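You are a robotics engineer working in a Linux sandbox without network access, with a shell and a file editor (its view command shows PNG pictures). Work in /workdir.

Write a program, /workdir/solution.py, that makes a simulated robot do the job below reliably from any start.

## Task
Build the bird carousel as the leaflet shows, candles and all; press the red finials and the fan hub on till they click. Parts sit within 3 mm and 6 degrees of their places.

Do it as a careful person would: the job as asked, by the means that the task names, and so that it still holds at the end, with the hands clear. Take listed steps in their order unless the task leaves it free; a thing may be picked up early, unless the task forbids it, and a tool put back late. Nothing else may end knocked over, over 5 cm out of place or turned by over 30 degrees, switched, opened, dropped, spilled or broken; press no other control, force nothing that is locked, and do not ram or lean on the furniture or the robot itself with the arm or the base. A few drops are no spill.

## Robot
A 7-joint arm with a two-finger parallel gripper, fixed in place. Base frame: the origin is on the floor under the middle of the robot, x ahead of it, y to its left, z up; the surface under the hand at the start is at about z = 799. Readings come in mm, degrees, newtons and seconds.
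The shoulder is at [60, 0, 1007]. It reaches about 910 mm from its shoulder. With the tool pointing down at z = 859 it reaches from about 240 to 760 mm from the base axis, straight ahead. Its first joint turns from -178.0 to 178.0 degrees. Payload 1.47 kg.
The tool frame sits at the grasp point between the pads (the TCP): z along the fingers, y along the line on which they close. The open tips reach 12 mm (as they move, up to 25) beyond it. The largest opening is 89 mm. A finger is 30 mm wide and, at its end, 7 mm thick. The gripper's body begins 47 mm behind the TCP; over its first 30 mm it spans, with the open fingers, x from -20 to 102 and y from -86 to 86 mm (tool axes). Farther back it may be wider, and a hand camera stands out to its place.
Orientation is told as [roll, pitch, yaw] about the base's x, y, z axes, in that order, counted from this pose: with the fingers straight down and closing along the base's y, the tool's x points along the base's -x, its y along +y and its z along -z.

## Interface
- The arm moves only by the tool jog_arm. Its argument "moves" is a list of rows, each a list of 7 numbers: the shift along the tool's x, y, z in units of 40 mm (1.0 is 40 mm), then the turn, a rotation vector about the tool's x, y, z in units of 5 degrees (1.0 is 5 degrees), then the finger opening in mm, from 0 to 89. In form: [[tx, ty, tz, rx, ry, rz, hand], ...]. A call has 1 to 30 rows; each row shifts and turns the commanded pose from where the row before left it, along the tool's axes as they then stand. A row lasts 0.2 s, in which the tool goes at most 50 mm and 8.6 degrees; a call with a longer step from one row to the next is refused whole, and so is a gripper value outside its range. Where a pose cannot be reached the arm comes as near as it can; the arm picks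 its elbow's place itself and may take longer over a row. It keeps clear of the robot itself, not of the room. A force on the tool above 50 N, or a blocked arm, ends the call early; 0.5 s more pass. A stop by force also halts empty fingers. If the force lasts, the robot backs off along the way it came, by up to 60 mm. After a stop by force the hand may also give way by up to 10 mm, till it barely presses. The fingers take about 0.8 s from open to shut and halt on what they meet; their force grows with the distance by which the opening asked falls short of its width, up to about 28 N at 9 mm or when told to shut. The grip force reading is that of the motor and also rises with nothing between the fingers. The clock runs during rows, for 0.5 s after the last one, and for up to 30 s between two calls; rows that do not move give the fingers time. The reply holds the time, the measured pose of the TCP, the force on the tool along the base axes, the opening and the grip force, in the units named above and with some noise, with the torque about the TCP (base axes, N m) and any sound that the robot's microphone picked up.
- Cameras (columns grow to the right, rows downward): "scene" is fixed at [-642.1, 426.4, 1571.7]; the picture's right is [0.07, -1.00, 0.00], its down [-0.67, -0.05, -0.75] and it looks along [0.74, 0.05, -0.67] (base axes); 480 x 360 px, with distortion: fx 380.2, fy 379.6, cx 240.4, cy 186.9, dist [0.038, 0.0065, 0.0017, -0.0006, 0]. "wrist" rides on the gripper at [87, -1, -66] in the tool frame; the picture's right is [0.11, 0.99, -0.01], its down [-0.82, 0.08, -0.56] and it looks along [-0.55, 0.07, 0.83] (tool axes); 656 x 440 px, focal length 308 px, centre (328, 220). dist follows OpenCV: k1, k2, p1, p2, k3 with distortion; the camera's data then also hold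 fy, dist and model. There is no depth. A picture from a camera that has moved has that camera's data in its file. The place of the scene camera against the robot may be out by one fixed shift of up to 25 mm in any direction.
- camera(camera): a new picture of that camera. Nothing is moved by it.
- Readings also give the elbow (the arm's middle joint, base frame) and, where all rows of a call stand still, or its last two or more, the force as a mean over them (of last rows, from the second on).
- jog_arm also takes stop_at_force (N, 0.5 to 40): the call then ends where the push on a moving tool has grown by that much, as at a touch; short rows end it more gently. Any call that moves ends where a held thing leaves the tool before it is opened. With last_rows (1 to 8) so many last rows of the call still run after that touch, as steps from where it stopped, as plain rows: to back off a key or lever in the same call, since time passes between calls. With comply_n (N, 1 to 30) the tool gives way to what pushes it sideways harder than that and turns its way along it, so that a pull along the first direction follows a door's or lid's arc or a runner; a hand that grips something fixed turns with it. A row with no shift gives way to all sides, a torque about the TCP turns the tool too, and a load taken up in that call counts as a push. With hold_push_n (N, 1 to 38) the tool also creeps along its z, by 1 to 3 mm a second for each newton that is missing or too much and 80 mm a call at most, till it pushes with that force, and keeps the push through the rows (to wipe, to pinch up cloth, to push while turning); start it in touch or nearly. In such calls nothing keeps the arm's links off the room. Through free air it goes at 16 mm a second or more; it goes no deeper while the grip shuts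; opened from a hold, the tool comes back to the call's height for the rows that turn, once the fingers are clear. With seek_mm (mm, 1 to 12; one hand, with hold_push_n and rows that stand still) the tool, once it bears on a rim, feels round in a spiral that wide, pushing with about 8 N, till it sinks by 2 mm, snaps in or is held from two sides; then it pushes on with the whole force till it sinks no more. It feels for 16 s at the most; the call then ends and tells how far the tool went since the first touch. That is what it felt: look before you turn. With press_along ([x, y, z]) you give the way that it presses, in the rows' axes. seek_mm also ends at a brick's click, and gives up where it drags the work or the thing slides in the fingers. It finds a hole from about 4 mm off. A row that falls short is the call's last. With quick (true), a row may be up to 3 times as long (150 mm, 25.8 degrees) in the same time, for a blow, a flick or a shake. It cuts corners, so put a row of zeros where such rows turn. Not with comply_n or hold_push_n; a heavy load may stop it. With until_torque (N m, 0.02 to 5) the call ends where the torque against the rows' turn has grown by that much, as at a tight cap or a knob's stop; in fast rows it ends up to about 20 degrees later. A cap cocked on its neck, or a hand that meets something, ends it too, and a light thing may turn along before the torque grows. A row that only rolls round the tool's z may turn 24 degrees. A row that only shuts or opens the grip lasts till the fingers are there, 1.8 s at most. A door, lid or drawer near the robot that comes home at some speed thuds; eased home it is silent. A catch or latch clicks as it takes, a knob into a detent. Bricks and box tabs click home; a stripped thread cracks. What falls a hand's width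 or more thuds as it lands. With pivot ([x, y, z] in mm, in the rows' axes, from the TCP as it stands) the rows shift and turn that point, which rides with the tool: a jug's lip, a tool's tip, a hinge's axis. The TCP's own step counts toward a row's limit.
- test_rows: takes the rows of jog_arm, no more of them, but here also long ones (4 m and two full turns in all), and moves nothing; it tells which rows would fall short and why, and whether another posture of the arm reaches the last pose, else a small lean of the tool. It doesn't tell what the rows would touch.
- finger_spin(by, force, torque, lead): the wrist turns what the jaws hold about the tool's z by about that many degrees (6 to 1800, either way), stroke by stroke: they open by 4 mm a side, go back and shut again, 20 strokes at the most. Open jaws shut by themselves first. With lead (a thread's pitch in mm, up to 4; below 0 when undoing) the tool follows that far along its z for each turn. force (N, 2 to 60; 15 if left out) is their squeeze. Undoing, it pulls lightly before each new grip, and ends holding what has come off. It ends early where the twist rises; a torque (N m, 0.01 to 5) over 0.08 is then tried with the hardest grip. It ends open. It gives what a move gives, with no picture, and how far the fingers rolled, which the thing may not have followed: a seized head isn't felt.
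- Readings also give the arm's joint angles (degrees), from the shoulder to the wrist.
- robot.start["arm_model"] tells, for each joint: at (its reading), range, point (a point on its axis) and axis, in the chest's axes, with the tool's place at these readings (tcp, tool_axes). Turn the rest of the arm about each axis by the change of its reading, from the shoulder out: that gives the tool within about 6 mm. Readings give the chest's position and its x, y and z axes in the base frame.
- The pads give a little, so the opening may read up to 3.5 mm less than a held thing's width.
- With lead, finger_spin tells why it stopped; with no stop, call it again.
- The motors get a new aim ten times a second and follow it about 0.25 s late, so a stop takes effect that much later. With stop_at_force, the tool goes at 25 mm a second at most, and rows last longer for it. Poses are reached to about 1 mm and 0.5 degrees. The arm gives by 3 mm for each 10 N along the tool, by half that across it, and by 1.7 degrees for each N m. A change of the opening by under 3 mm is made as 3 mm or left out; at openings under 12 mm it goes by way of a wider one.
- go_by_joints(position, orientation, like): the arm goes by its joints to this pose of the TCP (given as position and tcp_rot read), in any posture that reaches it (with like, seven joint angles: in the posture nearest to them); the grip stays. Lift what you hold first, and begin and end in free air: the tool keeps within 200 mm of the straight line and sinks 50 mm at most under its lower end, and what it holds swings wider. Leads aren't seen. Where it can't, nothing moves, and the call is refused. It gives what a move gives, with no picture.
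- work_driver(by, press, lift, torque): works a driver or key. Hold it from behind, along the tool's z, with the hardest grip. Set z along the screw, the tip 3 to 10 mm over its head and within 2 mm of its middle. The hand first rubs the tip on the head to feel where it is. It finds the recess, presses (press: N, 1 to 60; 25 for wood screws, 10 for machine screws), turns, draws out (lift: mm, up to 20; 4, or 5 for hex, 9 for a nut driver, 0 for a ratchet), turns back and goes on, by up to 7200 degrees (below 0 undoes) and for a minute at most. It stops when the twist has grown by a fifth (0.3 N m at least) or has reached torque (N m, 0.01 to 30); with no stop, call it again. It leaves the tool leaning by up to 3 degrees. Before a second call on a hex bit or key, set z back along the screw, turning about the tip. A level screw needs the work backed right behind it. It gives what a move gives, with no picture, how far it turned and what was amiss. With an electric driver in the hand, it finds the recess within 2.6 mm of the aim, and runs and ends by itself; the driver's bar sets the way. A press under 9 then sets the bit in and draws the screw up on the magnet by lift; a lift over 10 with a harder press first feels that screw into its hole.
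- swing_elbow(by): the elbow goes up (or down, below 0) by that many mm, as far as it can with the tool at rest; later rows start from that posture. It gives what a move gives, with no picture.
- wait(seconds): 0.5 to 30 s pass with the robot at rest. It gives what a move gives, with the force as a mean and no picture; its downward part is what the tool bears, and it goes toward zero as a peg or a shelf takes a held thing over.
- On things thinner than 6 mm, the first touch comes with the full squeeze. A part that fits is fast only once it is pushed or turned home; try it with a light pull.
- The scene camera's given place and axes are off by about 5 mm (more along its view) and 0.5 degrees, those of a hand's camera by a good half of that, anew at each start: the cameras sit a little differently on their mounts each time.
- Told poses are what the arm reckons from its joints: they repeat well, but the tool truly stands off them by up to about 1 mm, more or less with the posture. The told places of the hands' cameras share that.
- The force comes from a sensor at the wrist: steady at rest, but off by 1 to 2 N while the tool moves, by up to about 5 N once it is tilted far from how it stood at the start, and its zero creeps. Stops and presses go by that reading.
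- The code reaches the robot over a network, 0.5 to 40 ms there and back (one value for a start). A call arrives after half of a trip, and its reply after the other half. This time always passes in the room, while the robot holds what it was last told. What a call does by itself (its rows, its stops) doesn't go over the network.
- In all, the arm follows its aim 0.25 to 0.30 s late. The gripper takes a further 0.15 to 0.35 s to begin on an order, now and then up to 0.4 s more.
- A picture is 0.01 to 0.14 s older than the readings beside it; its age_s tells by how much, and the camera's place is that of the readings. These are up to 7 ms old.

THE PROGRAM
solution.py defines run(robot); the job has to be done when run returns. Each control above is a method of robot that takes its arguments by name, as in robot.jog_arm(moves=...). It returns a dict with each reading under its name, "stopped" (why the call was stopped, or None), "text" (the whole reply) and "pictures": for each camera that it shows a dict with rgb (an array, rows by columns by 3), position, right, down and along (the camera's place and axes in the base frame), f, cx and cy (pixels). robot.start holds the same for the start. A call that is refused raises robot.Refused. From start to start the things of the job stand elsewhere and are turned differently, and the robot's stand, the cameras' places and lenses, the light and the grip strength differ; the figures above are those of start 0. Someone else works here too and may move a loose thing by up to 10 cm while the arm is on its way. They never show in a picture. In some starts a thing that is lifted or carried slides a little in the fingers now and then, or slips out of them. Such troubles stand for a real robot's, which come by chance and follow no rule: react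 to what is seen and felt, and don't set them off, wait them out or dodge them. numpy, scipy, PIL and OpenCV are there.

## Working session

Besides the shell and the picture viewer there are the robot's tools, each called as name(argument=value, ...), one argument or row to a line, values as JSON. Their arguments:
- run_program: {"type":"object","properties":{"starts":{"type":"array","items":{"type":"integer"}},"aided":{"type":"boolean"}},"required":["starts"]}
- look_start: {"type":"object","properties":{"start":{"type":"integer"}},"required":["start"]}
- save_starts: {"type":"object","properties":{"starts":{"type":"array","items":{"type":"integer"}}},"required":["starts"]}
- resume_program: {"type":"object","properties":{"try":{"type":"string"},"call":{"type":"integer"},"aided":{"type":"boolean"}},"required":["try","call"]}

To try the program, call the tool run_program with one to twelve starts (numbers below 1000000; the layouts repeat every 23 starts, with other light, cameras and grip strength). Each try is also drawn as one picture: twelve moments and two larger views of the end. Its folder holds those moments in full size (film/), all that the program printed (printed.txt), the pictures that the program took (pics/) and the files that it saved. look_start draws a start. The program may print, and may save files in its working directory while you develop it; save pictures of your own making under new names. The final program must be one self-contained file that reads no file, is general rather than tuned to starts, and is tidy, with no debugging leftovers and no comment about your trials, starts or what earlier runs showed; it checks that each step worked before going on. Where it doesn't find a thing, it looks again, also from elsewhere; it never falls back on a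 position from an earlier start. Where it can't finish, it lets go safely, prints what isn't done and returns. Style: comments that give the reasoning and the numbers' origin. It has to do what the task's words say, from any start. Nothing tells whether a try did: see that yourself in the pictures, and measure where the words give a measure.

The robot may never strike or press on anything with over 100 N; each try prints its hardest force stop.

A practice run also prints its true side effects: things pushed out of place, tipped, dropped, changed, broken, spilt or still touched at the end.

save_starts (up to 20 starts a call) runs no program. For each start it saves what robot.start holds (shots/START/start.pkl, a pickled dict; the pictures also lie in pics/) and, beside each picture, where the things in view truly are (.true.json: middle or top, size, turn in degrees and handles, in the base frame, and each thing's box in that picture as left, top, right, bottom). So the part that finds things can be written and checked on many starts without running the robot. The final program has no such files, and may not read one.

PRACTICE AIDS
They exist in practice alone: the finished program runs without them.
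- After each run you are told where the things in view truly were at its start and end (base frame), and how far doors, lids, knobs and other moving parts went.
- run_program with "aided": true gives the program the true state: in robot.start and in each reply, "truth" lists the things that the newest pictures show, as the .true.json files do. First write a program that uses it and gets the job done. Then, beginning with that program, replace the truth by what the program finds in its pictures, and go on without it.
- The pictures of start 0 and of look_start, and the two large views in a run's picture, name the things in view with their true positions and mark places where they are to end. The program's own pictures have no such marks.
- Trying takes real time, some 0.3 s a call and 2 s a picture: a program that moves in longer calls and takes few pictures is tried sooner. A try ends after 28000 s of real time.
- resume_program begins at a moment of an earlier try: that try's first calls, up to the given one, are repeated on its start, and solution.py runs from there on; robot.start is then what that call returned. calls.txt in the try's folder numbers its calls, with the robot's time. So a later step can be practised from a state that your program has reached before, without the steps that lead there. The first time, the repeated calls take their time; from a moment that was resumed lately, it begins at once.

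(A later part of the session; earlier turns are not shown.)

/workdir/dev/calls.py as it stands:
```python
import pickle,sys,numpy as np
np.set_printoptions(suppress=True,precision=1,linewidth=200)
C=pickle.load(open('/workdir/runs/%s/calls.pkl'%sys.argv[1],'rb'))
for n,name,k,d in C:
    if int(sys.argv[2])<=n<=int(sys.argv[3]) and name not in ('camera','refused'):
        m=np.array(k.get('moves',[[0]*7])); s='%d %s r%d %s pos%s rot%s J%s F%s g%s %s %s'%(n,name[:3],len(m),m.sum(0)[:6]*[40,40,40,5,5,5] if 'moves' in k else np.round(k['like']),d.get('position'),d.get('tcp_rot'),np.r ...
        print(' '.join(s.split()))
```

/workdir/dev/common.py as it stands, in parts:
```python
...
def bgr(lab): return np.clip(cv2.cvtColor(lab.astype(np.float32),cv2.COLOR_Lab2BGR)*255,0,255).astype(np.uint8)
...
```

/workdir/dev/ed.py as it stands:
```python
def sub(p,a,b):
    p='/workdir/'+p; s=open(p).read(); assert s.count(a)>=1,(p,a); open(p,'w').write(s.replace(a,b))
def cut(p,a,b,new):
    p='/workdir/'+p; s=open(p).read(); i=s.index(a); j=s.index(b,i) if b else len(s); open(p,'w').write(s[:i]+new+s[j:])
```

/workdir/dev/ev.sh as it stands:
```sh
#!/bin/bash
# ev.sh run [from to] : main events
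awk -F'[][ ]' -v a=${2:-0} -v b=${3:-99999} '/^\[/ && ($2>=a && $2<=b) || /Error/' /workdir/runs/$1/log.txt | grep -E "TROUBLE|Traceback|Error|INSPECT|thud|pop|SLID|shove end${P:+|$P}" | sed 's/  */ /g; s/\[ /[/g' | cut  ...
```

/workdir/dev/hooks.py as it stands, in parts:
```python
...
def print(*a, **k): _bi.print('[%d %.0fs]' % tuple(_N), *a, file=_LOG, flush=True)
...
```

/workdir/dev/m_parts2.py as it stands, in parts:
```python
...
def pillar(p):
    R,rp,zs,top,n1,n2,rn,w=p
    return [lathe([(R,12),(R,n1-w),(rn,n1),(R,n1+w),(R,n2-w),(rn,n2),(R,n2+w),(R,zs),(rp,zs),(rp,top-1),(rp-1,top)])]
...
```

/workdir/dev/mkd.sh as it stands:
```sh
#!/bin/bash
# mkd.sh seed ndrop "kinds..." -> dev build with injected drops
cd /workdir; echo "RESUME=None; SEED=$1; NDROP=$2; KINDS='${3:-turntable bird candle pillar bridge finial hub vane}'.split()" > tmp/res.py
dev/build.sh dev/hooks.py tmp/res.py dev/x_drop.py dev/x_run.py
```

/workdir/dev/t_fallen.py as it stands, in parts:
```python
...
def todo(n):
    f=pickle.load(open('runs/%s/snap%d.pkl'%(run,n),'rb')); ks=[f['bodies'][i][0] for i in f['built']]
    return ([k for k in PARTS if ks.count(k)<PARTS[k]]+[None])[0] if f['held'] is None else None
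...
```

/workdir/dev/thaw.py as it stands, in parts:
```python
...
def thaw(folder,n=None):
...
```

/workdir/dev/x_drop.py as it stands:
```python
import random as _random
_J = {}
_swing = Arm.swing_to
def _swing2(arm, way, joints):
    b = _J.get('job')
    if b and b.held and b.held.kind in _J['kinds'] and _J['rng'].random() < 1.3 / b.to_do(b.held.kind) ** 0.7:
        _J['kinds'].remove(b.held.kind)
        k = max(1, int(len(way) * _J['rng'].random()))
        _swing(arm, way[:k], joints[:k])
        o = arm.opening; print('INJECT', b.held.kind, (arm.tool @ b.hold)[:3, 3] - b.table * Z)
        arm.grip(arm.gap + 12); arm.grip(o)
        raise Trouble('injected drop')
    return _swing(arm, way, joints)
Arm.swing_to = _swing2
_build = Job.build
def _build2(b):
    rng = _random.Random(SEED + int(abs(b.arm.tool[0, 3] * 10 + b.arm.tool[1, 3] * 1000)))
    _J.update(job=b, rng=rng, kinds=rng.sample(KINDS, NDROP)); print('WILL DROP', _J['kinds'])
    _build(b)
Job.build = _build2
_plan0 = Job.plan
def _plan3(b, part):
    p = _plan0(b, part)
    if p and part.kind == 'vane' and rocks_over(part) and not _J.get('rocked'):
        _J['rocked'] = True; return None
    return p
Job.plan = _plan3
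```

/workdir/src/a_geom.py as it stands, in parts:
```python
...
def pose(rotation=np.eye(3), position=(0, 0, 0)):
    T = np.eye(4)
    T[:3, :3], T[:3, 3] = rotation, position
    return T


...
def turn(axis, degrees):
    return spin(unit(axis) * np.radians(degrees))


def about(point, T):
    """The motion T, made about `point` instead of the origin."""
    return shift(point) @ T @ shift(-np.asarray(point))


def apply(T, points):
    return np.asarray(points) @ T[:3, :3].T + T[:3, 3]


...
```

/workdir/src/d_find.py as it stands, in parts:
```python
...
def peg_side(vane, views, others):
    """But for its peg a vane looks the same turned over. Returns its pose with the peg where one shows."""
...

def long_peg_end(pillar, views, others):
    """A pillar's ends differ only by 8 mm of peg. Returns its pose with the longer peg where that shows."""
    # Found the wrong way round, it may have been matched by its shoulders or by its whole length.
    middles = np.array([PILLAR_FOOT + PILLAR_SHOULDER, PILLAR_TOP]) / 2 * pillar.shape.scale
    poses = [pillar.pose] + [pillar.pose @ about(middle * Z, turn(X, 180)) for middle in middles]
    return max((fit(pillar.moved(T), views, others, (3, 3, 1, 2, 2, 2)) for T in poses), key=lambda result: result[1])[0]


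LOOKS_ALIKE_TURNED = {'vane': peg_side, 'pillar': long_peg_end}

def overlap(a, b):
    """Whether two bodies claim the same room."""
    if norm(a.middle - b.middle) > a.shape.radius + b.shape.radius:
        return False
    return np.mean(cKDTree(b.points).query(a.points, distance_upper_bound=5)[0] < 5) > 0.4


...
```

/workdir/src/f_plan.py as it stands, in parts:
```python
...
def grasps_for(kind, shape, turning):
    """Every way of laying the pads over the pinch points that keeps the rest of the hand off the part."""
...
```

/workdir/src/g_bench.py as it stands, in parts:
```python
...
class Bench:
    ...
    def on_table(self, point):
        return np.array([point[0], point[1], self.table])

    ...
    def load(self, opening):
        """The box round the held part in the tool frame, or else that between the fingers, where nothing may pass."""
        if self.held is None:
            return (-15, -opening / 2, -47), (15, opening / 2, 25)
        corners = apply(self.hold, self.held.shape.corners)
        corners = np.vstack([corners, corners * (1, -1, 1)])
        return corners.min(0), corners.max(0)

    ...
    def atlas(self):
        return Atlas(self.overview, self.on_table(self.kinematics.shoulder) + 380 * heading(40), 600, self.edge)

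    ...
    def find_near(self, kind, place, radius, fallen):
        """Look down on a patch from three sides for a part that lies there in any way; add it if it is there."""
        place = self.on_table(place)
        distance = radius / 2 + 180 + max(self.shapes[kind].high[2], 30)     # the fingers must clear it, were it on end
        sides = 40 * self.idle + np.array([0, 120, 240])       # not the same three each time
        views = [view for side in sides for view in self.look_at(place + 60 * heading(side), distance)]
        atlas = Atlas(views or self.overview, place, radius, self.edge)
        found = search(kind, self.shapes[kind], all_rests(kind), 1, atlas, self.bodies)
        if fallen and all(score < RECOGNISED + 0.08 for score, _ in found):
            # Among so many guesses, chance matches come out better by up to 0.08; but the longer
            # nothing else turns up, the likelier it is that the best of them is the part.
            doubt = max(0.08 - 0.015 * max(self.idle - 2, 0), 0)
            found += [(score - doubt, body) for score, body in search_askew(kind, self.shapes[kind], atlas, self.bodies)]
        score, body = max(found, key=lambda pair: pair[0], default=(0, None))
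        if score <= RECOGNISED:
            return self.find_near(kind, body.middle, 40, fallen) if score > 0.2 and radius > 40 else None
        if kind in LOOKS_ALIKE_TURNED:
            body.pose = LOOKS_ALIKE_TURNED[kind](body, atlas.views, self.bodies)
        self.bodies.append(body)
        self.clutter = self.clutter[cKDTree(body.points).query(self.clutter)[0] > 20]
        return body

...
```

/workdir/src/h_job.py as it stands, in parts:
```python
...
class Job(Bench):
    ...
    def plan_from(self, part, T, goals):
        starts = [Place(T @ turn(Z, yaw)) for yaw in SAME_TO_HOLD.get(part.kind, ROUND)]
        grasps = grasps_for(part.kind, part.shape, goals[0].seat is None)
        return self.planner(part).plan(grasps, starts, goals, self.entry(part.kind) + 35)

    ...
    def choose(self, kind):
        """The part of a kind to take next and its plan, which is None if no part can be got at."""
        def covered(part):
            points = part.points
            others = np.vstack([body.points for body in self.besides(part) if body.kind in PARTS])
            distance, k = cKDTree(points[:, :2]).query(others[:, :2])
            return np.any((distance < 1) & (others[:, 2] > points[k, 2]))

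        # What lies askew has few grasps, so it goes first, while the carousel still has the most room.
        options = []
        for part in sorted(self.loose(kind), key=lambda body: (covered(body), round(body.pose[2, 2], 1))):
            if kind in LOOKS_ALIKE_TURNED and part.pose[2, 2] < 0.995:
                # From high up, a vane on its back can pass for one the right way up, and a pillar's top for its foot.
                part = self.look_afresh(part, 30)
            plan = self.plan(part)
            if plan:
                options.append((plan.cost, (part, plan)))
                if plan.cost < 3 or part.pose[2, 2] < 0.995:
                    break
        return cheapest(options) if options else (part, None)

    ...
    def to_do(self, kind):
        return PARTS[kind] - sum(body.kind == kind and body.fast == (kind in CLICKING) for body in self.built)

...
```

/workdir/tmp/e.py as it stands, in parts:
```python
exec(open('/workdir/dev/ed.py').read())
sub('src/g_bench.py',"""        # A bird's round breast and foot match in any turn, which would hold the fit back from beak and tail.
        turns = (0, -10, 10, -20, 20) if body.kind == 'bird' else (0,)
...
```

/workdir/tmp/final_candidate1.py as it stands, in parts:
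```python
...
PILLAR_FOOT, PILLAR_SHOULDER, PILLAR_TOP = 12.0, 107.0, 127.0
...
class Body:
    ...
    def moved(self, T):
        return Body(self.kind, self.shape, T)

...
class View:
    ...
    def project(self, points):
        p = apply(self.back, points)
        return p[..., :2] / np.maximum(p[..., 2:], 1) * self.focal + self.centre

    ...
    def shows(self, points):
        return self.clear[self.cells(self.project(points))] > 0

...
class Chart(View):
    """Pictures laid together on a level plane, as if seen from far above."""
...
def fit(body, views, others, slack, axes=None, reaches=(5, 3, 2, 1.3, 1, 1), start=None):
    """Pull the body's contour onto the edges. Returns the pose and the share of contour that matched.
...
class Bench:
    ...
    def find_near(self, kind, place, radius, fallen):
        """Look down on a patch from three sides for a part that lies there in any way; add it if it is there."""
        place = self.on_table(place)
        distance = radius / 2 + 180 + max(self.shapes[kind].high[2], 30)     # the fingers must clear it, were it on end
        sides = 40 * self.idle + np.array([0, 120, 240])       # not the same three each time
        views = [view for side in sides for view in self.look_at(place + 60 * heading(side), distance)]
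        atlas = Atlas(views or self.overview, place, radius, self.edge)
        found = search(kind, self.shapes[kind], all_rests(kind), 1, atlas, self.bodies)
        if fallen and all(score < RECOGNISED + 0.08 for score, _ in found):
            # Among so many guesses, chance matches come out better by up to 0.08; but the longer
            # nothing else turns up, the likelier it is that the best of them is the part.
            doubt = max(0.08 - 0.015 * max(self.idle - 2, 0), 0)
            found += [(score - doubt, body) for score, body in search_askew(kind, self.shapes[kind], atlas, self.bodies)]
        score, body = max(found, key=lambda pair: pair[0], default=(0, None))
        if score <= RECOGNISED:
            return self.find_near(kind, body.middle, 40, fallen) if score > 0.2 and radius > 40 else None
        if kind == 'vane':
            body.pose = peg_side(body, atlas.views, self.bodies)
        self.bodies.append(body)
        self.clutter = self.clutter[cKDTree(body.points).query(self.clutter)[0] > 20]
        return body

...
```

```bash
cd /workdir && python3 - <<'E'
exec(open('dev/ed.py').read())
cut('src/d_find.py','def long_peg_end(','def overlap(a, b):','''def long_peg_end(pillar, views):
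    """A pillar's ends differ only by 8 mm of peg. Returns its pose with the longer peg where that shows."""
    over = pillar.pose @ about((PILLAR_FOOT + PILLAR_SHOULDER) / 2 * pillar.shape.scale * Z, turn(X, 180))
    # An end that seems hidden in something may be propped up on it, so the fit may tilt, and leaves nothing out.
    fits = [fit(pillar.moved(T), views, [], (3, 3, 5, 6, 6, 3)) for T in (pillar.pose, over)]
    return max(fits, key=lambda result: result[1])[0]


''')
sub('src/g_bench.py','''        if kind in LOOKS_ALIKE_TURNED:
            body.pose = LOOKS_ALIKE_TURNED[kind](body, atlas.views, self.bodies)''','''        if kind == 'vane':
            body.pose = peg_side(body, atlas.views, self.bodies)
        elif kind == 'pillar' and body.pose[2, 2] < 0.995:
            body.pose = long_peg_end(body, atlas.views)''')
sub('src/h_job.py',"kind in LOOKS_ALIKE_TURNED and","kind in ('vane', 'pillar') and")
sub('src/h_job.py','''        grasps = grasps_for(part.kind, part.shape, goals[0].seat is None)
''','''        # A bird that has to go back under the bridge may leave room only for a pinch from beak to tail.
        grasps = grasps_for(part.kind, part.shape, goals[0].seat is None or part.kind == 'bird' and not self.to_do('bridge'))
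''')
E
dev/mkd.sh 5 1 "pillar"; rm -rf runs/043_*; df -h . | tail -1
```

```text
2341 solution.py
/dev/vda        252G   13G   69G  16% /
```

run_program(
  starts=[24,26,27,29,46,35],
  aided=true,
)

```text
start 24: the program ran to its end; ended at 1487 s after 1013 calls; force stops 0; side effects: none; picture: runs/045_start24/film.png
truly, at the start (base frame, mm): carousel turntable middle [671.0, 99.0, 889.0], turned 132.0 degrees; little blue bird middle [293.0, 238.0, 828.0], turned 157.0 degrees; little blue bird middle [620.0, 288.0, 828.0], turned 114.0 degrees; turned pillar middle [548.0, 263.0, 881.0], turned -9.0 degrees; turned pillar middle [589.0, 230.0, 881.0], turned 151.0 degrees; bridge bar middle [438.0, 103.0, 813.0], turned -43.0 degrees; fan vane middle [30.0, 494.0, 814.0], turned 96.0 degrees; fan vane middle [120.0, 564.0, 830.0], turned 149.0 degrees; fan vane middle [160.0, 631.0, 830.0], turned 149.0 degrees; fan vane middle [403.0, 482.0, 819.0], turned 121.0 degrees; fan vane middle [226.0, 502.0, 830.0], turned -31.0 degrees; fan vane middle [265.0, 569.0, 830.0], turned -31.0 degrees; little red candle middle [516.0, 223.0, 843.0], turned 126.0 degrees; little red candle middle [556.0, 190.0, 843.0], turned 75.0 degrees; little red candle middle [596.0, 157.0, 843.0], turned 47.0 degrees; little red candle middle [629.0, 197.0, 843.0], turned 16.0 degrees
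truly, at the end (base frame, mm): carousel turntable middle [329.0, 369.0, 909.0], turned -45.0 degrees; little blue bird middle [307.0, 347.0, 875.0], turned -44.0 degrees; little blue bird middle [350.0, 392.0, 875.0], turned 135.0 degrees; turned pillar middle [378.0, 320.0, 896.0], turned 6.0 degrees; turned pillar middle [279.0, 417.0, 896.0], turned -106.0 degrees; bridge bar middle [329.0, 369.0, 949.0], turned 136.0 degrees; fan vane middle [273.0, 355.0, 998.0], turned -165.0 degrees; fan vane middle [288.0, 410.0, 998.0], turned 135.0 degrees; fan vane middle [344.0, 424.0, 998.0], turned 75.0 degrees; fan vane middle [313.0, 314.0, 998.0], turned -105.0 degrees; fan vane middle [369.0, 328.0, 998.0], turned -45.0 degrees; fan vane middle [384.0, 384.0, 998.0], turned 15.0 degrees; little red candle middle [323.0, 298.0, 858.0], turned -159.0 degrees; little red candle middle [257.0, 362.0, 858.0], turned -43.0 degrees; little red candle middle [334.0, 440.0, 859.0], turned 153.0 degrees; red finial middle [378.0, 320.0, 968.0], turned -90.0 degrees
todo {} [1013, 1487.5]

start 26: the program ran to its end; ended at 1208 s after 829 calls; force stops 0; side effects: none; picture: runs/045_start26/film.png
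truly, at the start (base frame, mm): carousel turntable middle [521.0, 258.0, 894.0], turned 28.0 degrees; little blue bird middle [391.0, 440.0, 828.0], turned 158.0 degrees; little blue bird middle [582.0, -1.0, 828.0], turned -20.0 degrees; turned pillar middle [601.0, 207.0, 881.0], turned 98.0 degrees; turned pillar middle [636.0, 169.0, 881.0], turned -34.0 degrees; bridge bar middle [424.0, 148.0, 813.0], turned -92.0 degrees; fan vane middle [229.0, 264.0, 814.0], turned -64.0 degrees; fan vane middle [140.0, 536.0, 830.0], turned 130.0 degrees; fan vane middle [200.0, 585.0, 830.0], turned 130.0 degrees; fan vane middle [158.0, 392.0, 830.0], turned -50.0 degrees; fan vane middle [218.0, 441.0, 830.0], turned -51.0 degrees; fan vane middle [278.0, 491.0, 830.0], turned -50.0 degrees; little red candle middle [563.0, 173.0, 842.0], turned 108.0 degrees; little red candle middle [598.0, 134.0, 842.0], turned 40.0 degrees; little red candle middle [632.0, 96.0, 842.0], turned 134.0 degrees; little red candle middle [671.0, 131.0, 842.0], turned 18.0 degrees
truly, at the end (base frame, mm): carousel turntable middle [342.0, 317.0, 909.0], turned 139.0 degrees; little blue bird middle [362.0, 341.0, 874.0], turned 138.0 degrees; little blue bird middle [322.0, 293.0, 874.0], turned -42.0 degrees; turned pillar middle [291.0, 363.0, 896.0], turned -71.0 degrees; turned pillar middle [394.0, 272.0, 896.0], turned 78.0 degrees; bridge bar middle [342.0, 318.0, 948.0], turned -42.0 degrees; fan vane middle [396.0, 337.0, 997.0], turned 20.0 degrees; fan vane middle [352.0, 373.0, 997.0], turned 80.0 degrees; fan vane middle [386.0, 281.0, 997.0], turned -40.0 degrees; fan vane middle [332.0, 261.0, 997.0], turned -100.0 degrees; fan vane middle [298.0, 354.0, 997.0],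 turned 140.0 degrees; fan vane middle [288.0, 297.0, 997.0], turned -160.0 degrees; little red candle middle [345.0, 388.0, 858.0], turned -24.0 degrees; little red candle middle [272.0, 307.0, 858.0], turned -17.0 degrees; little red candle middle [340.0, 246.0, 858.0], turned 140.0 degrees; little red candle middle [413.0, 328.0, 858.0], turned 97.0 degrees
todo {} [829, 1207.8]

start 27: the program ran to its end; ended at 1752 s after 1080 calls; force stops 0; side effects: none; picture: runs/045_start27/film.png
truly, at the start (base frame, mm): carousel turntable middle [742.0, 261.0, 890.0], turned -107.0 degrees; little blue bird middle [668.0, 39.0, 830.0], turned 119.0 degrees; little blue bird middle [588.0, 318.0, 830.0], turned 80.0 degrees; turned pillar middle [562.0, 233.0, 882.0], turned -73.0 degrees; turned pillar middle [597.0, 195.0, 882.0], turned 122.0 degrees; bridge bar middle [469.0, 131.0, 815.0], turned -76.0 degrees; fan vane middle [22.0, 423.0, 825.0], turned -22.0 degrees; fan vane middle [105.0, 530.0, 832.0], turned 127.0 degrees; fan vane middle [129.0, 594.0, 816.0], turned 15.0 degrees; fan vane middle [255.0, 591.0, 821.0], turned 125.0 degrees; fan vane middle [334.0, 477.0, 816.0], turned 126.0 degrees; fan vane middle [240.0, 479.0, 832.0], turned -53.0 degrees; little red candle middle [524.0, 198.0, 844.0], turned 122.0 degrees; little red candle middle [559.0, 160.0, 844.0], turned -94.0 degrees; little red candle middle [594.0, 122.0, 844.0], turned -72.0 degrees; little red candle middle [632.0, 157.0, 844.0], turned -90.0 degrees
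truly, at the end (base frame, mm): carousel turntable middle [330.0, 342.0, 910.0], turned -51.0 degrees; turned pillar middle [286.0, 395.0, 897.0], turned -89.0 degrees; turned pillar middle [373.0, 289.0, 897.0], turned 24.0 degrees; bridge bar middle [330.0, 342.0, 950.0], turned -50.0 degrees; fan vane middle [22.0, 423.0, 825.0], turned -22.0 degrees; fan vane middle [105.0, 530.0, 832.0], turned 127.0 degrees; fan vane middle [129.0, 594.0, 816.0], turned 15.0 degrees; fan vane middle [255.0, 591.0, 821.0], turned 125.0 degrees; fan vane middle [334.0, 477.0, 816.0], turned 126.0 degrees; fan vane middle [240.0, 479.0, 832.0], turned -53.0 degrees; little red candle middle [317.0, 272.0, 860.0], turned 143.0 degrees; fan hub middle [154.0, 131.0, 56.0], turned 172.0 degrees; carousel leaflet middle [-128.0, 701.0, 942.0], turned -29.0 degrees; vane board middle [142.0, 481.0, 819.0], turned -53.0 degrees
todo {'hub': 1, 'vane': 6} [1080, 1752.2]

start 29: the program ran to its end; ended at 1852 s after 1275 calls; force stops 0; side effects: none; picture: runs/045_start29/film.png
truly, at the start (base frame, mm): carousel turntable middle [646.0, 202.0, 875.0], turned -6.0 degrees; little blue bird middle [336.0, 375.0, 819.0], turned -134.0 degrees; little blue bird middle [620.0, 26.0, 819.0], turned -65.0 degrees; turned pillar middle [495.0, 146.0, 868.0], turned 147.0 degrees; turned pillar middle [525.0, 108.0, 868.0], turned 132.0 degrees; bridge bar middle [363.0, 59.0, 805.0], turned -45.0 degrees; fan vane middle [-4.0, 327.0, 806.0], turned -56.0 degrees; fan vane middle [50.0, 466.0, 821.0], turned 136.0 degrees; fan vane middle [78.0, 335.0, 821.0], turned -45.0 degrees; fan vane middle [129.0, 385.0, 821.0], turned -46.0 degrees; fan vane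 middle [181.0, 435.0, 821.0], turned -46.0 degrees; little red candle middle [457.0, 117.0, 832.0], turned 53.0 degrees; little red candle middle [487.0, 79.0, 832.0], turned 8.0 degrees; little red candle middle [516.0, 41.0, 832.0], turned 64.0 degrees; little red candle middle [554.0, 71.0, 832.0], turned 110.0 degrees; red finial middle [496.0, -83.0, 809.0], turned -73.0 degrees
truly, at the end (base frame, mm): carousel turntable middle [249.0, 277.0, 894.0], turned -39.0 degrees; little blue bird middle [267.0, 299.0, 862.0], turned 138.0 degrees; little blue bird middle [231.0, 254.0, 862.0], turned -39.0 degrees; turned pillar middle [200.0, 318.0, 882.0], turned 40.0 degrees; turned pillar middle [298.0, 236.0, 882.0], turned 17.0 degrees; bridge bar middle [249.0, 277.0, 931.0], turned -40.0 degrees; fan vane middle [290.0, 244.0, 976.0], turned -39.0 degrees; fan vane middle [208.0, 310.0, 976.0], turned 141.0 degrees; fan vane middle [298.0, 296.0, 976.0], turned 21.0 degrees; fan vane middle [241.0, 224.0, 976.0], turned -99.0 degrees; fan vane middle [257.0, 329.0, 976.0], turned 81.0 degrees; fan vane middle [199.0, 258.0, 976.0], turned -159.0 degrees; little red candle middle [314.0, 289.0, 847.0], turned -180.0 degrees; little red candle middle [184.0, 265.0, 847.0], turned -48.0 degrees; little red candle middle [248.0, 343.0, 847.0], turned -159.0 degrees; little red candle middle [250.0, 211.0, 847.0], turned 101.0 degrees
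todo {} [1275, 1852.1]

start 46: the program ran to its end; ended at 1239 s after 795 calls; force stops 3, the hardest at 75 N; side effects: flower press crank was changed; carousel pillar1 is still touched; picture: runs/045_start46/film.png
truly, at the start (base frame, mm): carousel turntable middle [662.0, 262.0, 869.0], turned 67.0 degrees; little blue bird middle [595.0, 49.0, 817.0], turned 48.0 degrees; little blue bird middle [497.0, -47.0, 817.0], turned -32.0 degrees; turned pillar middle [495.0, 188.0, 863.0], turned -178.0 degrees; turned pillar middle [525.0, 154.0, 863.0], turned -35.0 degrees; bridge bar middle [371.0, 42.0, 804.0], turned -43.0 degrees; fan vane middle [22.0, 454.0, 819.0], turned 138.0 degrees; fan vane middle [67.0, 504.0, 819.0], turned 138.0 degrees; fan vane middle [77.0, 362.0, 814.0], turned 0.0 degrees; fan vane middle [145.0, 434.0, 819.0], turned -42.0 degrees; fan vane middle [223.0, 432.0, 805.0], turned 61.0 degrees; little red candle middle [462.0, 158.0, 830.0], turned -119.0 degrees; little red candle middle [492.0, 124.0, 830.0], turned 21.0 degrees; little red candle middle [521.0, 91.0, 830.0], turned 58.0 degrees; little red candle middle [555.0, 121.0, 830.0], turned 87.0 degrees; red finial middle [435.0, -52.0, 808.0], turned -7.0 degrees
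truly, at the end (base frame, mm): carousel turntable middle [257.0, 277.0, 887.0], turned 164.0 degrees; little blue bird middle [264.0, 303.0, 857.0], turned 158.0 degrees; little blue bird middle [250.0, 250.0, 857.0], turned -30.0 degrees; turned pillar middle [313.0, 259.0, 876.0], turned -117.0 degrees; turned pillar middle [145.0, 144.0, 747.0], turned -117.0 degrees; bridge bar middle [371.0, 42.0, 804.0], turned -43.0 degrees; fan vane middle [22.0, 454.0, 819.0], turned 138.0 degrees; fan vane middle [67.0, 504.0, 819.0], turned 138.0 degrees; fan vane middle [111.0, 554.0, 819.0], turned 138.0 degrees; fan vane middle [77.0, 362.0, 814.0], turned 0.0 degrees; fan vane middle [145.0, 434.0, 819.0], turned -42.0 degrees; fan vane middle [223.0, 432.0, 805.0], turned 61.0 degrees; little red candle middle [233.0, 334.0, 843.0], turned 131.0 degrees; little red candle middle [280.0, 220.0, 843.0], turned 88.0 degrees; little red candle middle [309.0, 310.0, 843.0], turned -167.0 degrees; little red candle middle [205.0, 244.0, 843.0], turned -58.0 degrees
todo {'pillar': 1, 'bridge': 1, 'finial': 2, 'hub': 1, 'vane': 6} [795, 1238.5]

start 35: the program ran to its end; ended at 2736 s after 1314 calls; force stops 0; side effects: carousel bridge on the floor; picture: runs/045_start35/film.png
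truly, at the start (base frame, mm): carousel turntable middle [356.0, 261.0, 876.0], turned -87.0 degrees; little blue bird middle [565.0, 133.0, 813.0], turned -22.0 degrees; little blue bird middle [519.0, 341.0, 813.0], turned -141.0 degrees; turned pillar middle [440.0, 229.0, 863.0], turned -57.0 degrees; turned pillar middle [479.0, 199.0, 863.0], turned 84.0 degrees; bridge bar middle [289.0, 107.0, 799.0], turned -46.0 degrees; fan vane middle [-68.0, 501.0, 815.0], turned 126.0 degrees; fan vane middle [-8.0, 544.0, 815.0], turned 126.0 degrees; fan vane middle [52.0, 587.0, 815.0], turned 126.0 degrees; fan vane middle [21.0, 366.0, 805.0], turned 51.0 degrees; fan vane middle [119.0, 570.0, 805.0], turned 129.0 degrees; fan vane middle [120.0, 493.0, 815.0], turned -54.0 degrees; little red candle middle [411.0, 189.0, 827.0], turned -151.0 degrees; little red candle middle [450.0, 160.0, 827.0], turned -24.0 degrees; little red candle middle [489.0, 130.0, 827.0], turned -90.0 degrees; little red candle middle [519.0, 169.0, 827.0], turned 110.0 degrees
truly, at the end (base frame, mm): carousel turntable middle [209.0, 350.0, 890.0], turned -170.0 degrees; little blue bird middle [204.0, 379.0, 857.0], turned -172.0 degrees; little blue bird middle [215.0, 320.0, 857.0], turned 10.0 degrees; turned pillar middle [144.0, 341.0, 878.0], turned 129.0 degrees; turned pillar middle [274.0, 358.0, 878.0], turned 148.0 degrees; bridge bar middle [308.0, -27.0, -1.0], turned -158.0 degrees; fan vane middle [-68.0, 501.0, 815.0], turned 126.0 degrees; fan vane middle [-8.0, 544.0, 815.0], turned 126.0 degrees; fan vane middle [52.0, 587.0, 815.0], turned 126.0 degrees; fan vane middle [21.0, 366.0, 805.0], turned 51.0 degrees; fan vane middle [119.0, 570.0, 805.0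], turned 129.0 degrees; fan vane middle [120.0, 493.0, 815.0], turned -54.0 degrees; little red candle middle [246.0, 406.0, 841.0], turned 21.0 degrees; little red candle middle [259.0, 303.0, 841.0], turned 29.0 degrees; little red candle middle [160.0, 395.0, 842.0], turned 171.0 degrees; little red candle middle [173.0, 292.0, 842.0], turned -22.0 degrees
todo {'bridge': 1, 'finial': 2, 'hub': 1, 'vane': 6} [1314, 2736.2]
```

```bash
cd /workdir && for s in 27 35 46 29 24; do echo "== $s"; P="INJECT" W=150 dev/ev.sh 045_start$s | grep -v -E "INSPECT \[\]|held vane" | uniq -f2 | head -22; done
```

```text
== 27
[382 612s] INJECT pillar [449.31 374.23 109.94]
[383 613s] TEXT jog_arm heard: thud
[384 615s] TROUBLE injected drop
[601 944s] held hub m 0.88 gap 50.8 foot [-0.6 -0.07 6.67] r [0.34 -0.09 -0.18] SLID
[603 948s] TEXT go_by_joints heard: thud | stopped: the held thing left the tool; the commanded pose is now the measured one
[603 948s] TROUBLE the held thing left the tool; the commanded pose is now the measured one
[604 950s] TEXT jog_arm heard: thud
[670 1040s] TROUBLE a hub was not found
[780 1228s] TROUBLE a hub is not where it was
[845 1325s] TROUBLE a hub was not found
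[882 1373s] TROUBLE the hand cannot get at a hub
[1008 1627s] TROUBLE a hub is not where it was
== 35
[326 546s] held candle m 0.71 gap 12.8 foot [0.05 -0.03 2.1 ] r [0.12 -0.19 -0.06] SLID
[367 602s] INJECT pillar [408.6 266.91 192.96]
[368 604s] TEXT jog_arm heard: thud
[369 605s] TROUBLE injected drop
[492 772s] TROUBLE stopped in row 4: the held thing left the tool; the commanded pose is now the measured one
[493 775s] TEXT jog_arm heard: thud
[567 907s] TROUBLE a bridge was not found
[767 1377s] TROUBLE a bridge is not where it was
[859 1576s] TROUBLE a bridge was not found
[1149 2310s] TROUBLE a bridge is not where it was
[1226 2478s] TROUBLE a bridge was not found
== 46
[316 465s] INJECT pillar [215.06 265.25 216.19]
[317 466s] TEXT jog_arm heard: thud, thud
[318 468s] TROUBLE injected drop
[409 614s] TROUBLE a pillar is not where it was
[447 658s] TROUBLE stopped in row 3: the arm was blocked (hand on something outside); the commanded pose is now the measured one
[463 687s] TROUBLE a pillar is not where it was
[513 755s] TROUBLE stopped in row 3: the force on the tool passed its limit at 61 N (the readings are from after the stop); the commanded pose is now 
[557 844s] TROUBLE the force on the tool passed its limit at 75 N (the readings are from after the stop); the commanded pose is now the measured one
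[595 912s] TROUBLE the arm fell short of a pose
[596 913s] TROUBLE the force on the tool passed its limit at 64 N (the readings are from after the stop); the commanded pose is now the measured one
[612 952s] TROUBLE a pillar is not where it was
[647 995s] TROUBLE the arm fell short of a pose
[660 1022s] TROUBLE a pillar is not where it was
[698 1067s] TROUBLE the arm fell short of a pose
[757 1176s] TROUBLE a pillar was not found
== 29
[68 95s] TEXT go_by_joints heard: thud | stopped: the held thing left the tool; the commanded pose is now the measured one
[68 95s] TROUBLE the held thing left the tool; the commanded pose is now the measured one
[115 156s] held turntable m 0.75 gap 14.5 foot [0.95 0.21 3.35] r [-0.01 2.51 -0.2 ] SLID
[187 289s] held bird m 0.45 gap 16.5 foot [0.5 -0.3 -0.93] r [-4.45 0.39 -9.75] SLID
[194 297s] held bird m 0.64 gap 16.5 foot [-0.95 3.33 0.03] r [-4.4 -0.53 7.2 ] SLID
[326 479s] held candle m 0.80 gap 12.5 foot [0.58 0.03 2.55] r [0.11 -0.26 -0.05] SLID
[415 611s] INJECT pillar [488.97 158.42 115.49]
[416 612s] TEXT jog_arm heard: thud
[417 614s] TROUBLE injected drop
[510 725s] TROUBLE a pillar is not where it was
[571 837s] shove end [-0.3 26.01 0.25] [-0.3 -0.9 -1.1]
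[647 924s] held pillar m 0.74 gap 15.7 foot [1.61 0.02 -3.74] r [-0. 2.11 0.12] SLID
[861 1187s] TROUBLE a finial did not find its hole
== 24
[353 560s] INJECT pillar [495.18 271.26 84.42]
[355 564s] TROUBLE injected drop
[436 665s] held pillar m 0.46 gap 16.8 foot [-5.76 0.22 -4.51] r [-0.16 -2.95 -0.03] SLID
[443 671s] held pillar m 0.55 gap 16.8 foot [1.13 0.01 -2.31] r [-0.1 0.46 0.01] SLID
[453 684s] TROUBLE a pillar did not go all the way in
[528 788s] held bridge m 0.84 gap 23.5 foot [-0.08 -0.24 2.78] r [-0.03 0.03 -0. ] SLID
[705 1042s] TROUBLE the arm fell short of a pose
```

```bash
cd /workdir && cat > dev/t_inland.py <<'E'
exec(open('/workdir/dev/common.py').read())
run=sys.argv[1]; f='/workdir/runs/%s/'%run
S=pickle.load(open(sorted(glob.glob(f+'snap*.pkl'))[0],'rb')); E=inv(S['d']['edge'])
for n,name,k,d in pickle.load(open(f+'calls.pkl','rb')):
    if int(sys.argv[2])<=n<=int(sys.argv[3]):
        if name=='camera': print(n,[(t['name'],apply(E,t['centre']).round()) for t in d['truth'] if sys.argv[4] in t['name']])
        elif 'position' in d: print(n,name[:3],d['time'],apply(E,d['position']).round(),d['tcp_rot'],d['finger_gap'],d['finger_force'],d.get('heard'))
E
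python3 dev/t_inland.py 045_start27 596 606 hub; python3 dev/t_inland.py 045_start35 486 495 bridge; python3 dev/t_inland.py 045_start46 311 318 pillar; cat dev/slips.py | head -30
```

```text
596 go_ 940.6 [110.  47. 269.] [-0.3, 0.6, 98.2] 50.8 27.9 None
597 jog 941.4 [110.  47. 270.] [-0.3, 0.6, 98.2] 50.8 28.1 None
598 jog 942.3 [111.  47. 271.] [-0.2, 0.1, 98.2] 50.8 28.3 None
599 []
600 jog 944.1 [161.  -2. 245.] [-0.2, 0.1, 98.2] 50.8 28.0 None
601 []
602 jog 946.1 [161.  -2. 261.] [-0.2, 0.1, 98.2] 50.8 27.9 None
603 go_ 948.4 [ 96. -22. 276.] [0.1, 0.4, 157.6] 35.6 0.0 thud
604 jog 950.0 [ 96. -22. 330.] [0.0, 0.4, 157.5] 35.6 0.0 thud
605 go_ 952.1 [ -69. -303.  299.] [-1.3, 32.6, 175.6] 35.6 0.0 None
606 jog 953.7 [ -69. -303.  299.] [-1.2, 32.6, 175.6] 88.3 0.0 None
486 jog 762.5 [  40. -220.   93.] [0.2, 0.1, 134.3] 39.9 0.0 None
487 [('bridge bar', array([  38., -220.,    6.]))]
488 jog 766.0 [  40. -220.   27.] [0.3, 0.0, 134.3] 39.9 0.0 None
489 jog 767.7 [  39. -220.   26.] [0.3, 0.0, 134.3] 22.5 28.1 None
490 jog 769.7 [  39. -220.   72.] [0.3, 0.0, 134.3] 22.5 28.0 None
491 [('bridge bar', array([  39., -220.,   51.]))]
492 jog 771.6 [  40. -219.  140.] [0.3, 0.0, 134.3] 6.1 0.1 None
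493 jog 775.0 [  39. -219.  330.] [0.3, 0.0, 134.3] 6.1 0.0 thud
494 go_ 777.0 [  23. -405.  294.] [-0.4, 31.5, 172.3] 6.1 0.0 None
495 jog 778.8 [  23. -405.  293.] [-0.4, 31.6, 172.3] 88.8 0.1 None
311 jog 457.1 [ 226. -278.  103.] [0.0, -0.1, 163.3] 14.4 27.6 None
312 jog 459.1 [ 226. -279.  147.] [0.0, -0.1, 163.3] 14.4 27.5 None
313 [('turned pillar', array([156., -54.,  77.])), ('turned pillar', array([ 226., -281.,  108.]))]
314 jog 461.6 [ 227. -279.  300.] [0.0, -0.1, 163.3] 14.4 27.7 None
315 go_ 463.9 [ 92.  22. 314.] [0.3, -0.2, -78.7] 14.4 27.6 None
316 jog 464.6 [ 93.  22. 314.] [0.2, -0.2, -78.6] 14.4 27.5 None
317 jog 466.2 [ 93.  22. 314.] [0.2, -0.2, -78.7] 26.3 0.0 thud, thud
318 jog 468.0 [ 93.  22. 314.] [0.2, -0.2, -78.7] 0.0 20.7 None
import re,glob,sys,pickle,numpy as np
n=0
for f in sorted(glob.glob('/workdir/runs/*/log.txt')):
    run=f.split('/')[-2]
    if int(run[:3])<int(sys.argv[1]): continue
    took=None; L=open(f).read().split('\n'); n+=sum(' took ' in l for l in L)
    for i,l in enumerate(L):
        if ' took ' in l: took=l
        if 'left the tool' in l and 'TEXT' in l or 'INJECT' in l:
            after=[x for x in L[i:] if re.search(r'search \w+ r(120|60|40)',x)][:1]
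            print(run,' '.join(took.split()[:4]) if took else '',l.split()[:2],[re.sub(r'.*s \[','[',' '.join(x.split())) for x in after])
print(n,'takes')
```

```bash
cd /workdir && cat > dev/t_drops.py <<'E'
exec(open('/workdir/dev/common.py').read())
import re
takes=0; whole=0
for f in sorted(glob.glob('/workdir/runs/*/log.txt')):
    d=f[:-7]; run=d.split('/')[-2]
    if not os.path.exists(d+'calls.pkl') or not glob.glob(d+'snap*.pkl'): continue
    L=open(f).read().split('\n'); 
    if not any('calibrate' in l for l in L[:5]): continue
    takes+=sum(' took ' in l for l in L); whole+=1
    C=None
    for i,l in enumerate(L):
        if ' took ' in l: took=l.split()[3]
        if 'left the tool' in l and 'TEXT' in l or 'INJECT' in l:
            if C is None: C={c[0]:c for c in pickle.load(open(d+'calls.pkl','rb'))}; E=inv(pickle.load(open(sorted(glob.glob(d+'snap*.pkl'))[0],'rb'))['d']['edge'])
            n=int(l[1:].split()[0]); todo=[x for x in open(d+'printed.txt') if x.startswith('todo')]
            nat='INJECT' not in l; bad=todo and not todo[0].startswith('todo {}')
            if nat or len(sys.argv)>1: print(run,n,'slip' if nat else 'inj',took,apply(E,C[n][3]['position']).round()[[0,2]],C[n][3].get('heard'),todo[0][5:28] if bad else '')
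print(whole,'runs',takes,'takes')
E
python3 dev/t_drops.py
```

```text
022_start10 297 slip bridge [50. 74.] None 
022_start10 335 slip bridge [49. 64.] None 
022_start2 274 slip bird [128.  33.] None 
022_start2 493 slip bridge [80. 72.] None 
023_start2 72 slip turntable [204. 206.] None {'turntable': 1, 'bird'
024_start9 165 slip bird [ 33. 200.] thud, thud, thud, thud {'bird': 1, 'candle': 4
031_start12 213 slip bird [ 80. 100.] thud {'bird': 1, 'candle': 4
031_start12 441 slip bird [117. 142.] None {'bird': 1, 'candle': 4
031_start3 79 slip turntable [146. 245.] None 
031_start5 348 slip bridge [121.  72.] None 
031_start5 934 slip vane [62. 89.] None 
031_start6 97 slip bird [200. 184.] thud {'bird': 1, 'candle': 4
036_start14 467 slip bridge [49. 58.] None 
036_start14 953 slip vane [100.  45.] None 
036_start15 359 slip pillar [177. 190.] None 
038_start2 99 slip bird [346. 106.] None 
038_start21 393 slip pillar [229. 151.] None 
039_start12 624 slip hub [366.  75.] None {'bird': 1} [1425, 2353
039_start8 196 slip bird [239.  33.] None 
044_start9 504 slip pillar [215.  90.] None 
044_start9 1127 slip finial [ 86. 329.] thud 
045_start27 603 slip hub [ 96. 276.] thud {'hub': 1, 'vane': 6} [
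045_start29 68 slip turntable [174. 287.] thud 
045_start35 492 slip bridge [ 40. 140.] None {'bridge': 1, 'finial':
59 runs 988 takes
```

```bash
cd /workdir && P="search pillar r(40|120).*'0\.(4[2-9]|[5-9])|refit pillar m 0.[0-4]|took|PLAN [0-9]" W=110 dev/ev.sh 045_start46 318 660 | cut -c1-110 | head -60; for n in 447 513 557 596; do python3 dev/calls.py 045_start46 $((n-1)) $n | cut -c1-110; done
cat > dev/t_pv.py <<'E'
exec(open('/workdir/dev/thaw.py').read())
b=thaw(sys.argv[1],int(sys.argv[2]) if len(sys.argv)>2 else None)
c=Chart(b.overview,b.on_table(np.array([400,330,0.])),620); im=bgr(c.lab); im2=im.copy()
P=b.clutter[np.argsort(b.clutter[:,2])]
col=cv2.applyColorMap(np.uint8(np.clip((P[:,2]-b.table)*0.9,0,255)),cv2.COLORMAP_JET)[:,0]
for p,k in zip(c.project(P),col): cv2.circle(im2,tuple(int(a) for a in p),1,k.tolist(),-1)
cv2.imwrite('/workdir/tmp/m.png',np.hstack([im,im2])); print(len(P))
E
python3 dev/t_pv.py 045_start46
```

```text
[318 468s] TROUBLE injected drop
[400 600s] search pillar r40 0.7s ['0.46 [368. 672. 805.] t90']
[409 614s] TROUBLE a pillar is not where it was
[447 658s] TROUBLE stopped in row 3: the arm was blocked (hand on something outside); the commanded pose is no
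[455 665s] search pillar r120 0.6s ['0.45 [350. 691. 807.] t90']
[455 665s] search pillar r120 2.5s ['0.46 [368. 673. 802.] t86']
[455 665s] search pillar r120 2.6s ['0.46 [314. 724. 810.] t89']
[455 665s] search pillar r120 2.6s ['0.45 [373. 668. 858.] t92']
[455 665s] search pillar r120 2.5s ['0.44 [353. 686. 859.] t92']
[463 687s] TROUBLE a pillar is not where it was
[513 755s] TROUBLE stopped in row 3: the force on the tool passed its limit at 61 N (the readings are from aft
[557 844s] TROUBLE the force on the tool passed its limit at 75 N (the readings are from after the stop); the 
[582 883s] search pillar r40 0.6s ['0.42 [319. 806. 808.] t90']
[582 883s] search pillar r40 3.0s ['0.46 [311. 798. 811.] t87']
[582 883s] search pillar r40 3.0s ['0.44 [313. 799. 813.] t89']
[595 912s] TROUBLE the arm fell short of a pose
[596 913s] TROUBLE the force on the tool passed its limit at 64 N (the readings are from after the stop); the 
[608 939s] search pillar r40 0.4s ['0.42 [447. 770. 807.] t90']
[612 952s] TROUBLE a pillar is not where it was
[647 995s] TROUBLE the arm fell short of a pose
[651 1002s] search pillar r120 1.8s ['0.47 [337. 803. 851.] t34']
[651 1002s] search pillar r120 0.8s ['0.46 [338. 803. 842.] t138']
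[651 1002s] search pillar r120 0.8s ['0.47 [340. 798. 860.] t142']
[651 1002s] search pillar r120 1.8s ['0.49 [336. 804. 855.] t115']
[651 1002s] search pillar r120 0.9s ['0.43 [338. 800. 862.] t119']
[651 1002s] search pillar r120 1.8s ['0.48 [336. 803. 857.] t104']
[660 1022s] TROUBLE a pillar is not where it was
446 jog r3 [11.3 2.2 3.6 0.1 0.2 1.9] pos[338.7, 627.9, 1048.6] rot[0.7, 32.8, -178.0] J[ 76. 37. -0. 59. -32.
447 jog r3 [11.4 3.9 1.8 -0.4 0.2 1.7] pos[339.2, 627.8, 1048.6] rot[1.2, 33.4, -177.0] J[ 76. 37. -0. 60. -33
512 jog r1 [-0. 0. 0. -0. -0. 0.] pos[315.5, 690.1, 1015.1] rot[-5.9, 28.4, -126.5] J[69. 32. 2. 76. -5. 43. 1
513 jog r5 [-11.3 -32.5 -2.6 -2.6 4.3 -5.8] pos[312.8, 690.4, 1014.9] rot[-7.6, 26.4, -127.4] J[67. 33. 4. 74.
557 go_ r1 [ 78. 25. 0. 89. -17. 36. 29.] pos[314.4, 684.0, 1014.8] rot[-6.4, 25.4, -128.3] J[67. 33. 4. 74. -
595 jog r2 [-7.4 -2. 4.1 -0.4 -1. 1.4] pos[347.7, 742.0, 1012.8] rot[0.6, 33.1, -119.4] J[69. 46. 1. 55. -9. 4
596 go_ r1 [ 80. 42. 0. 56. -14. 52. 25.] pos[312.1, 736.1, 1016.4] rot[-7.1, 29.7, -131.5] J[72. 43. 1. 59. -
71103
```

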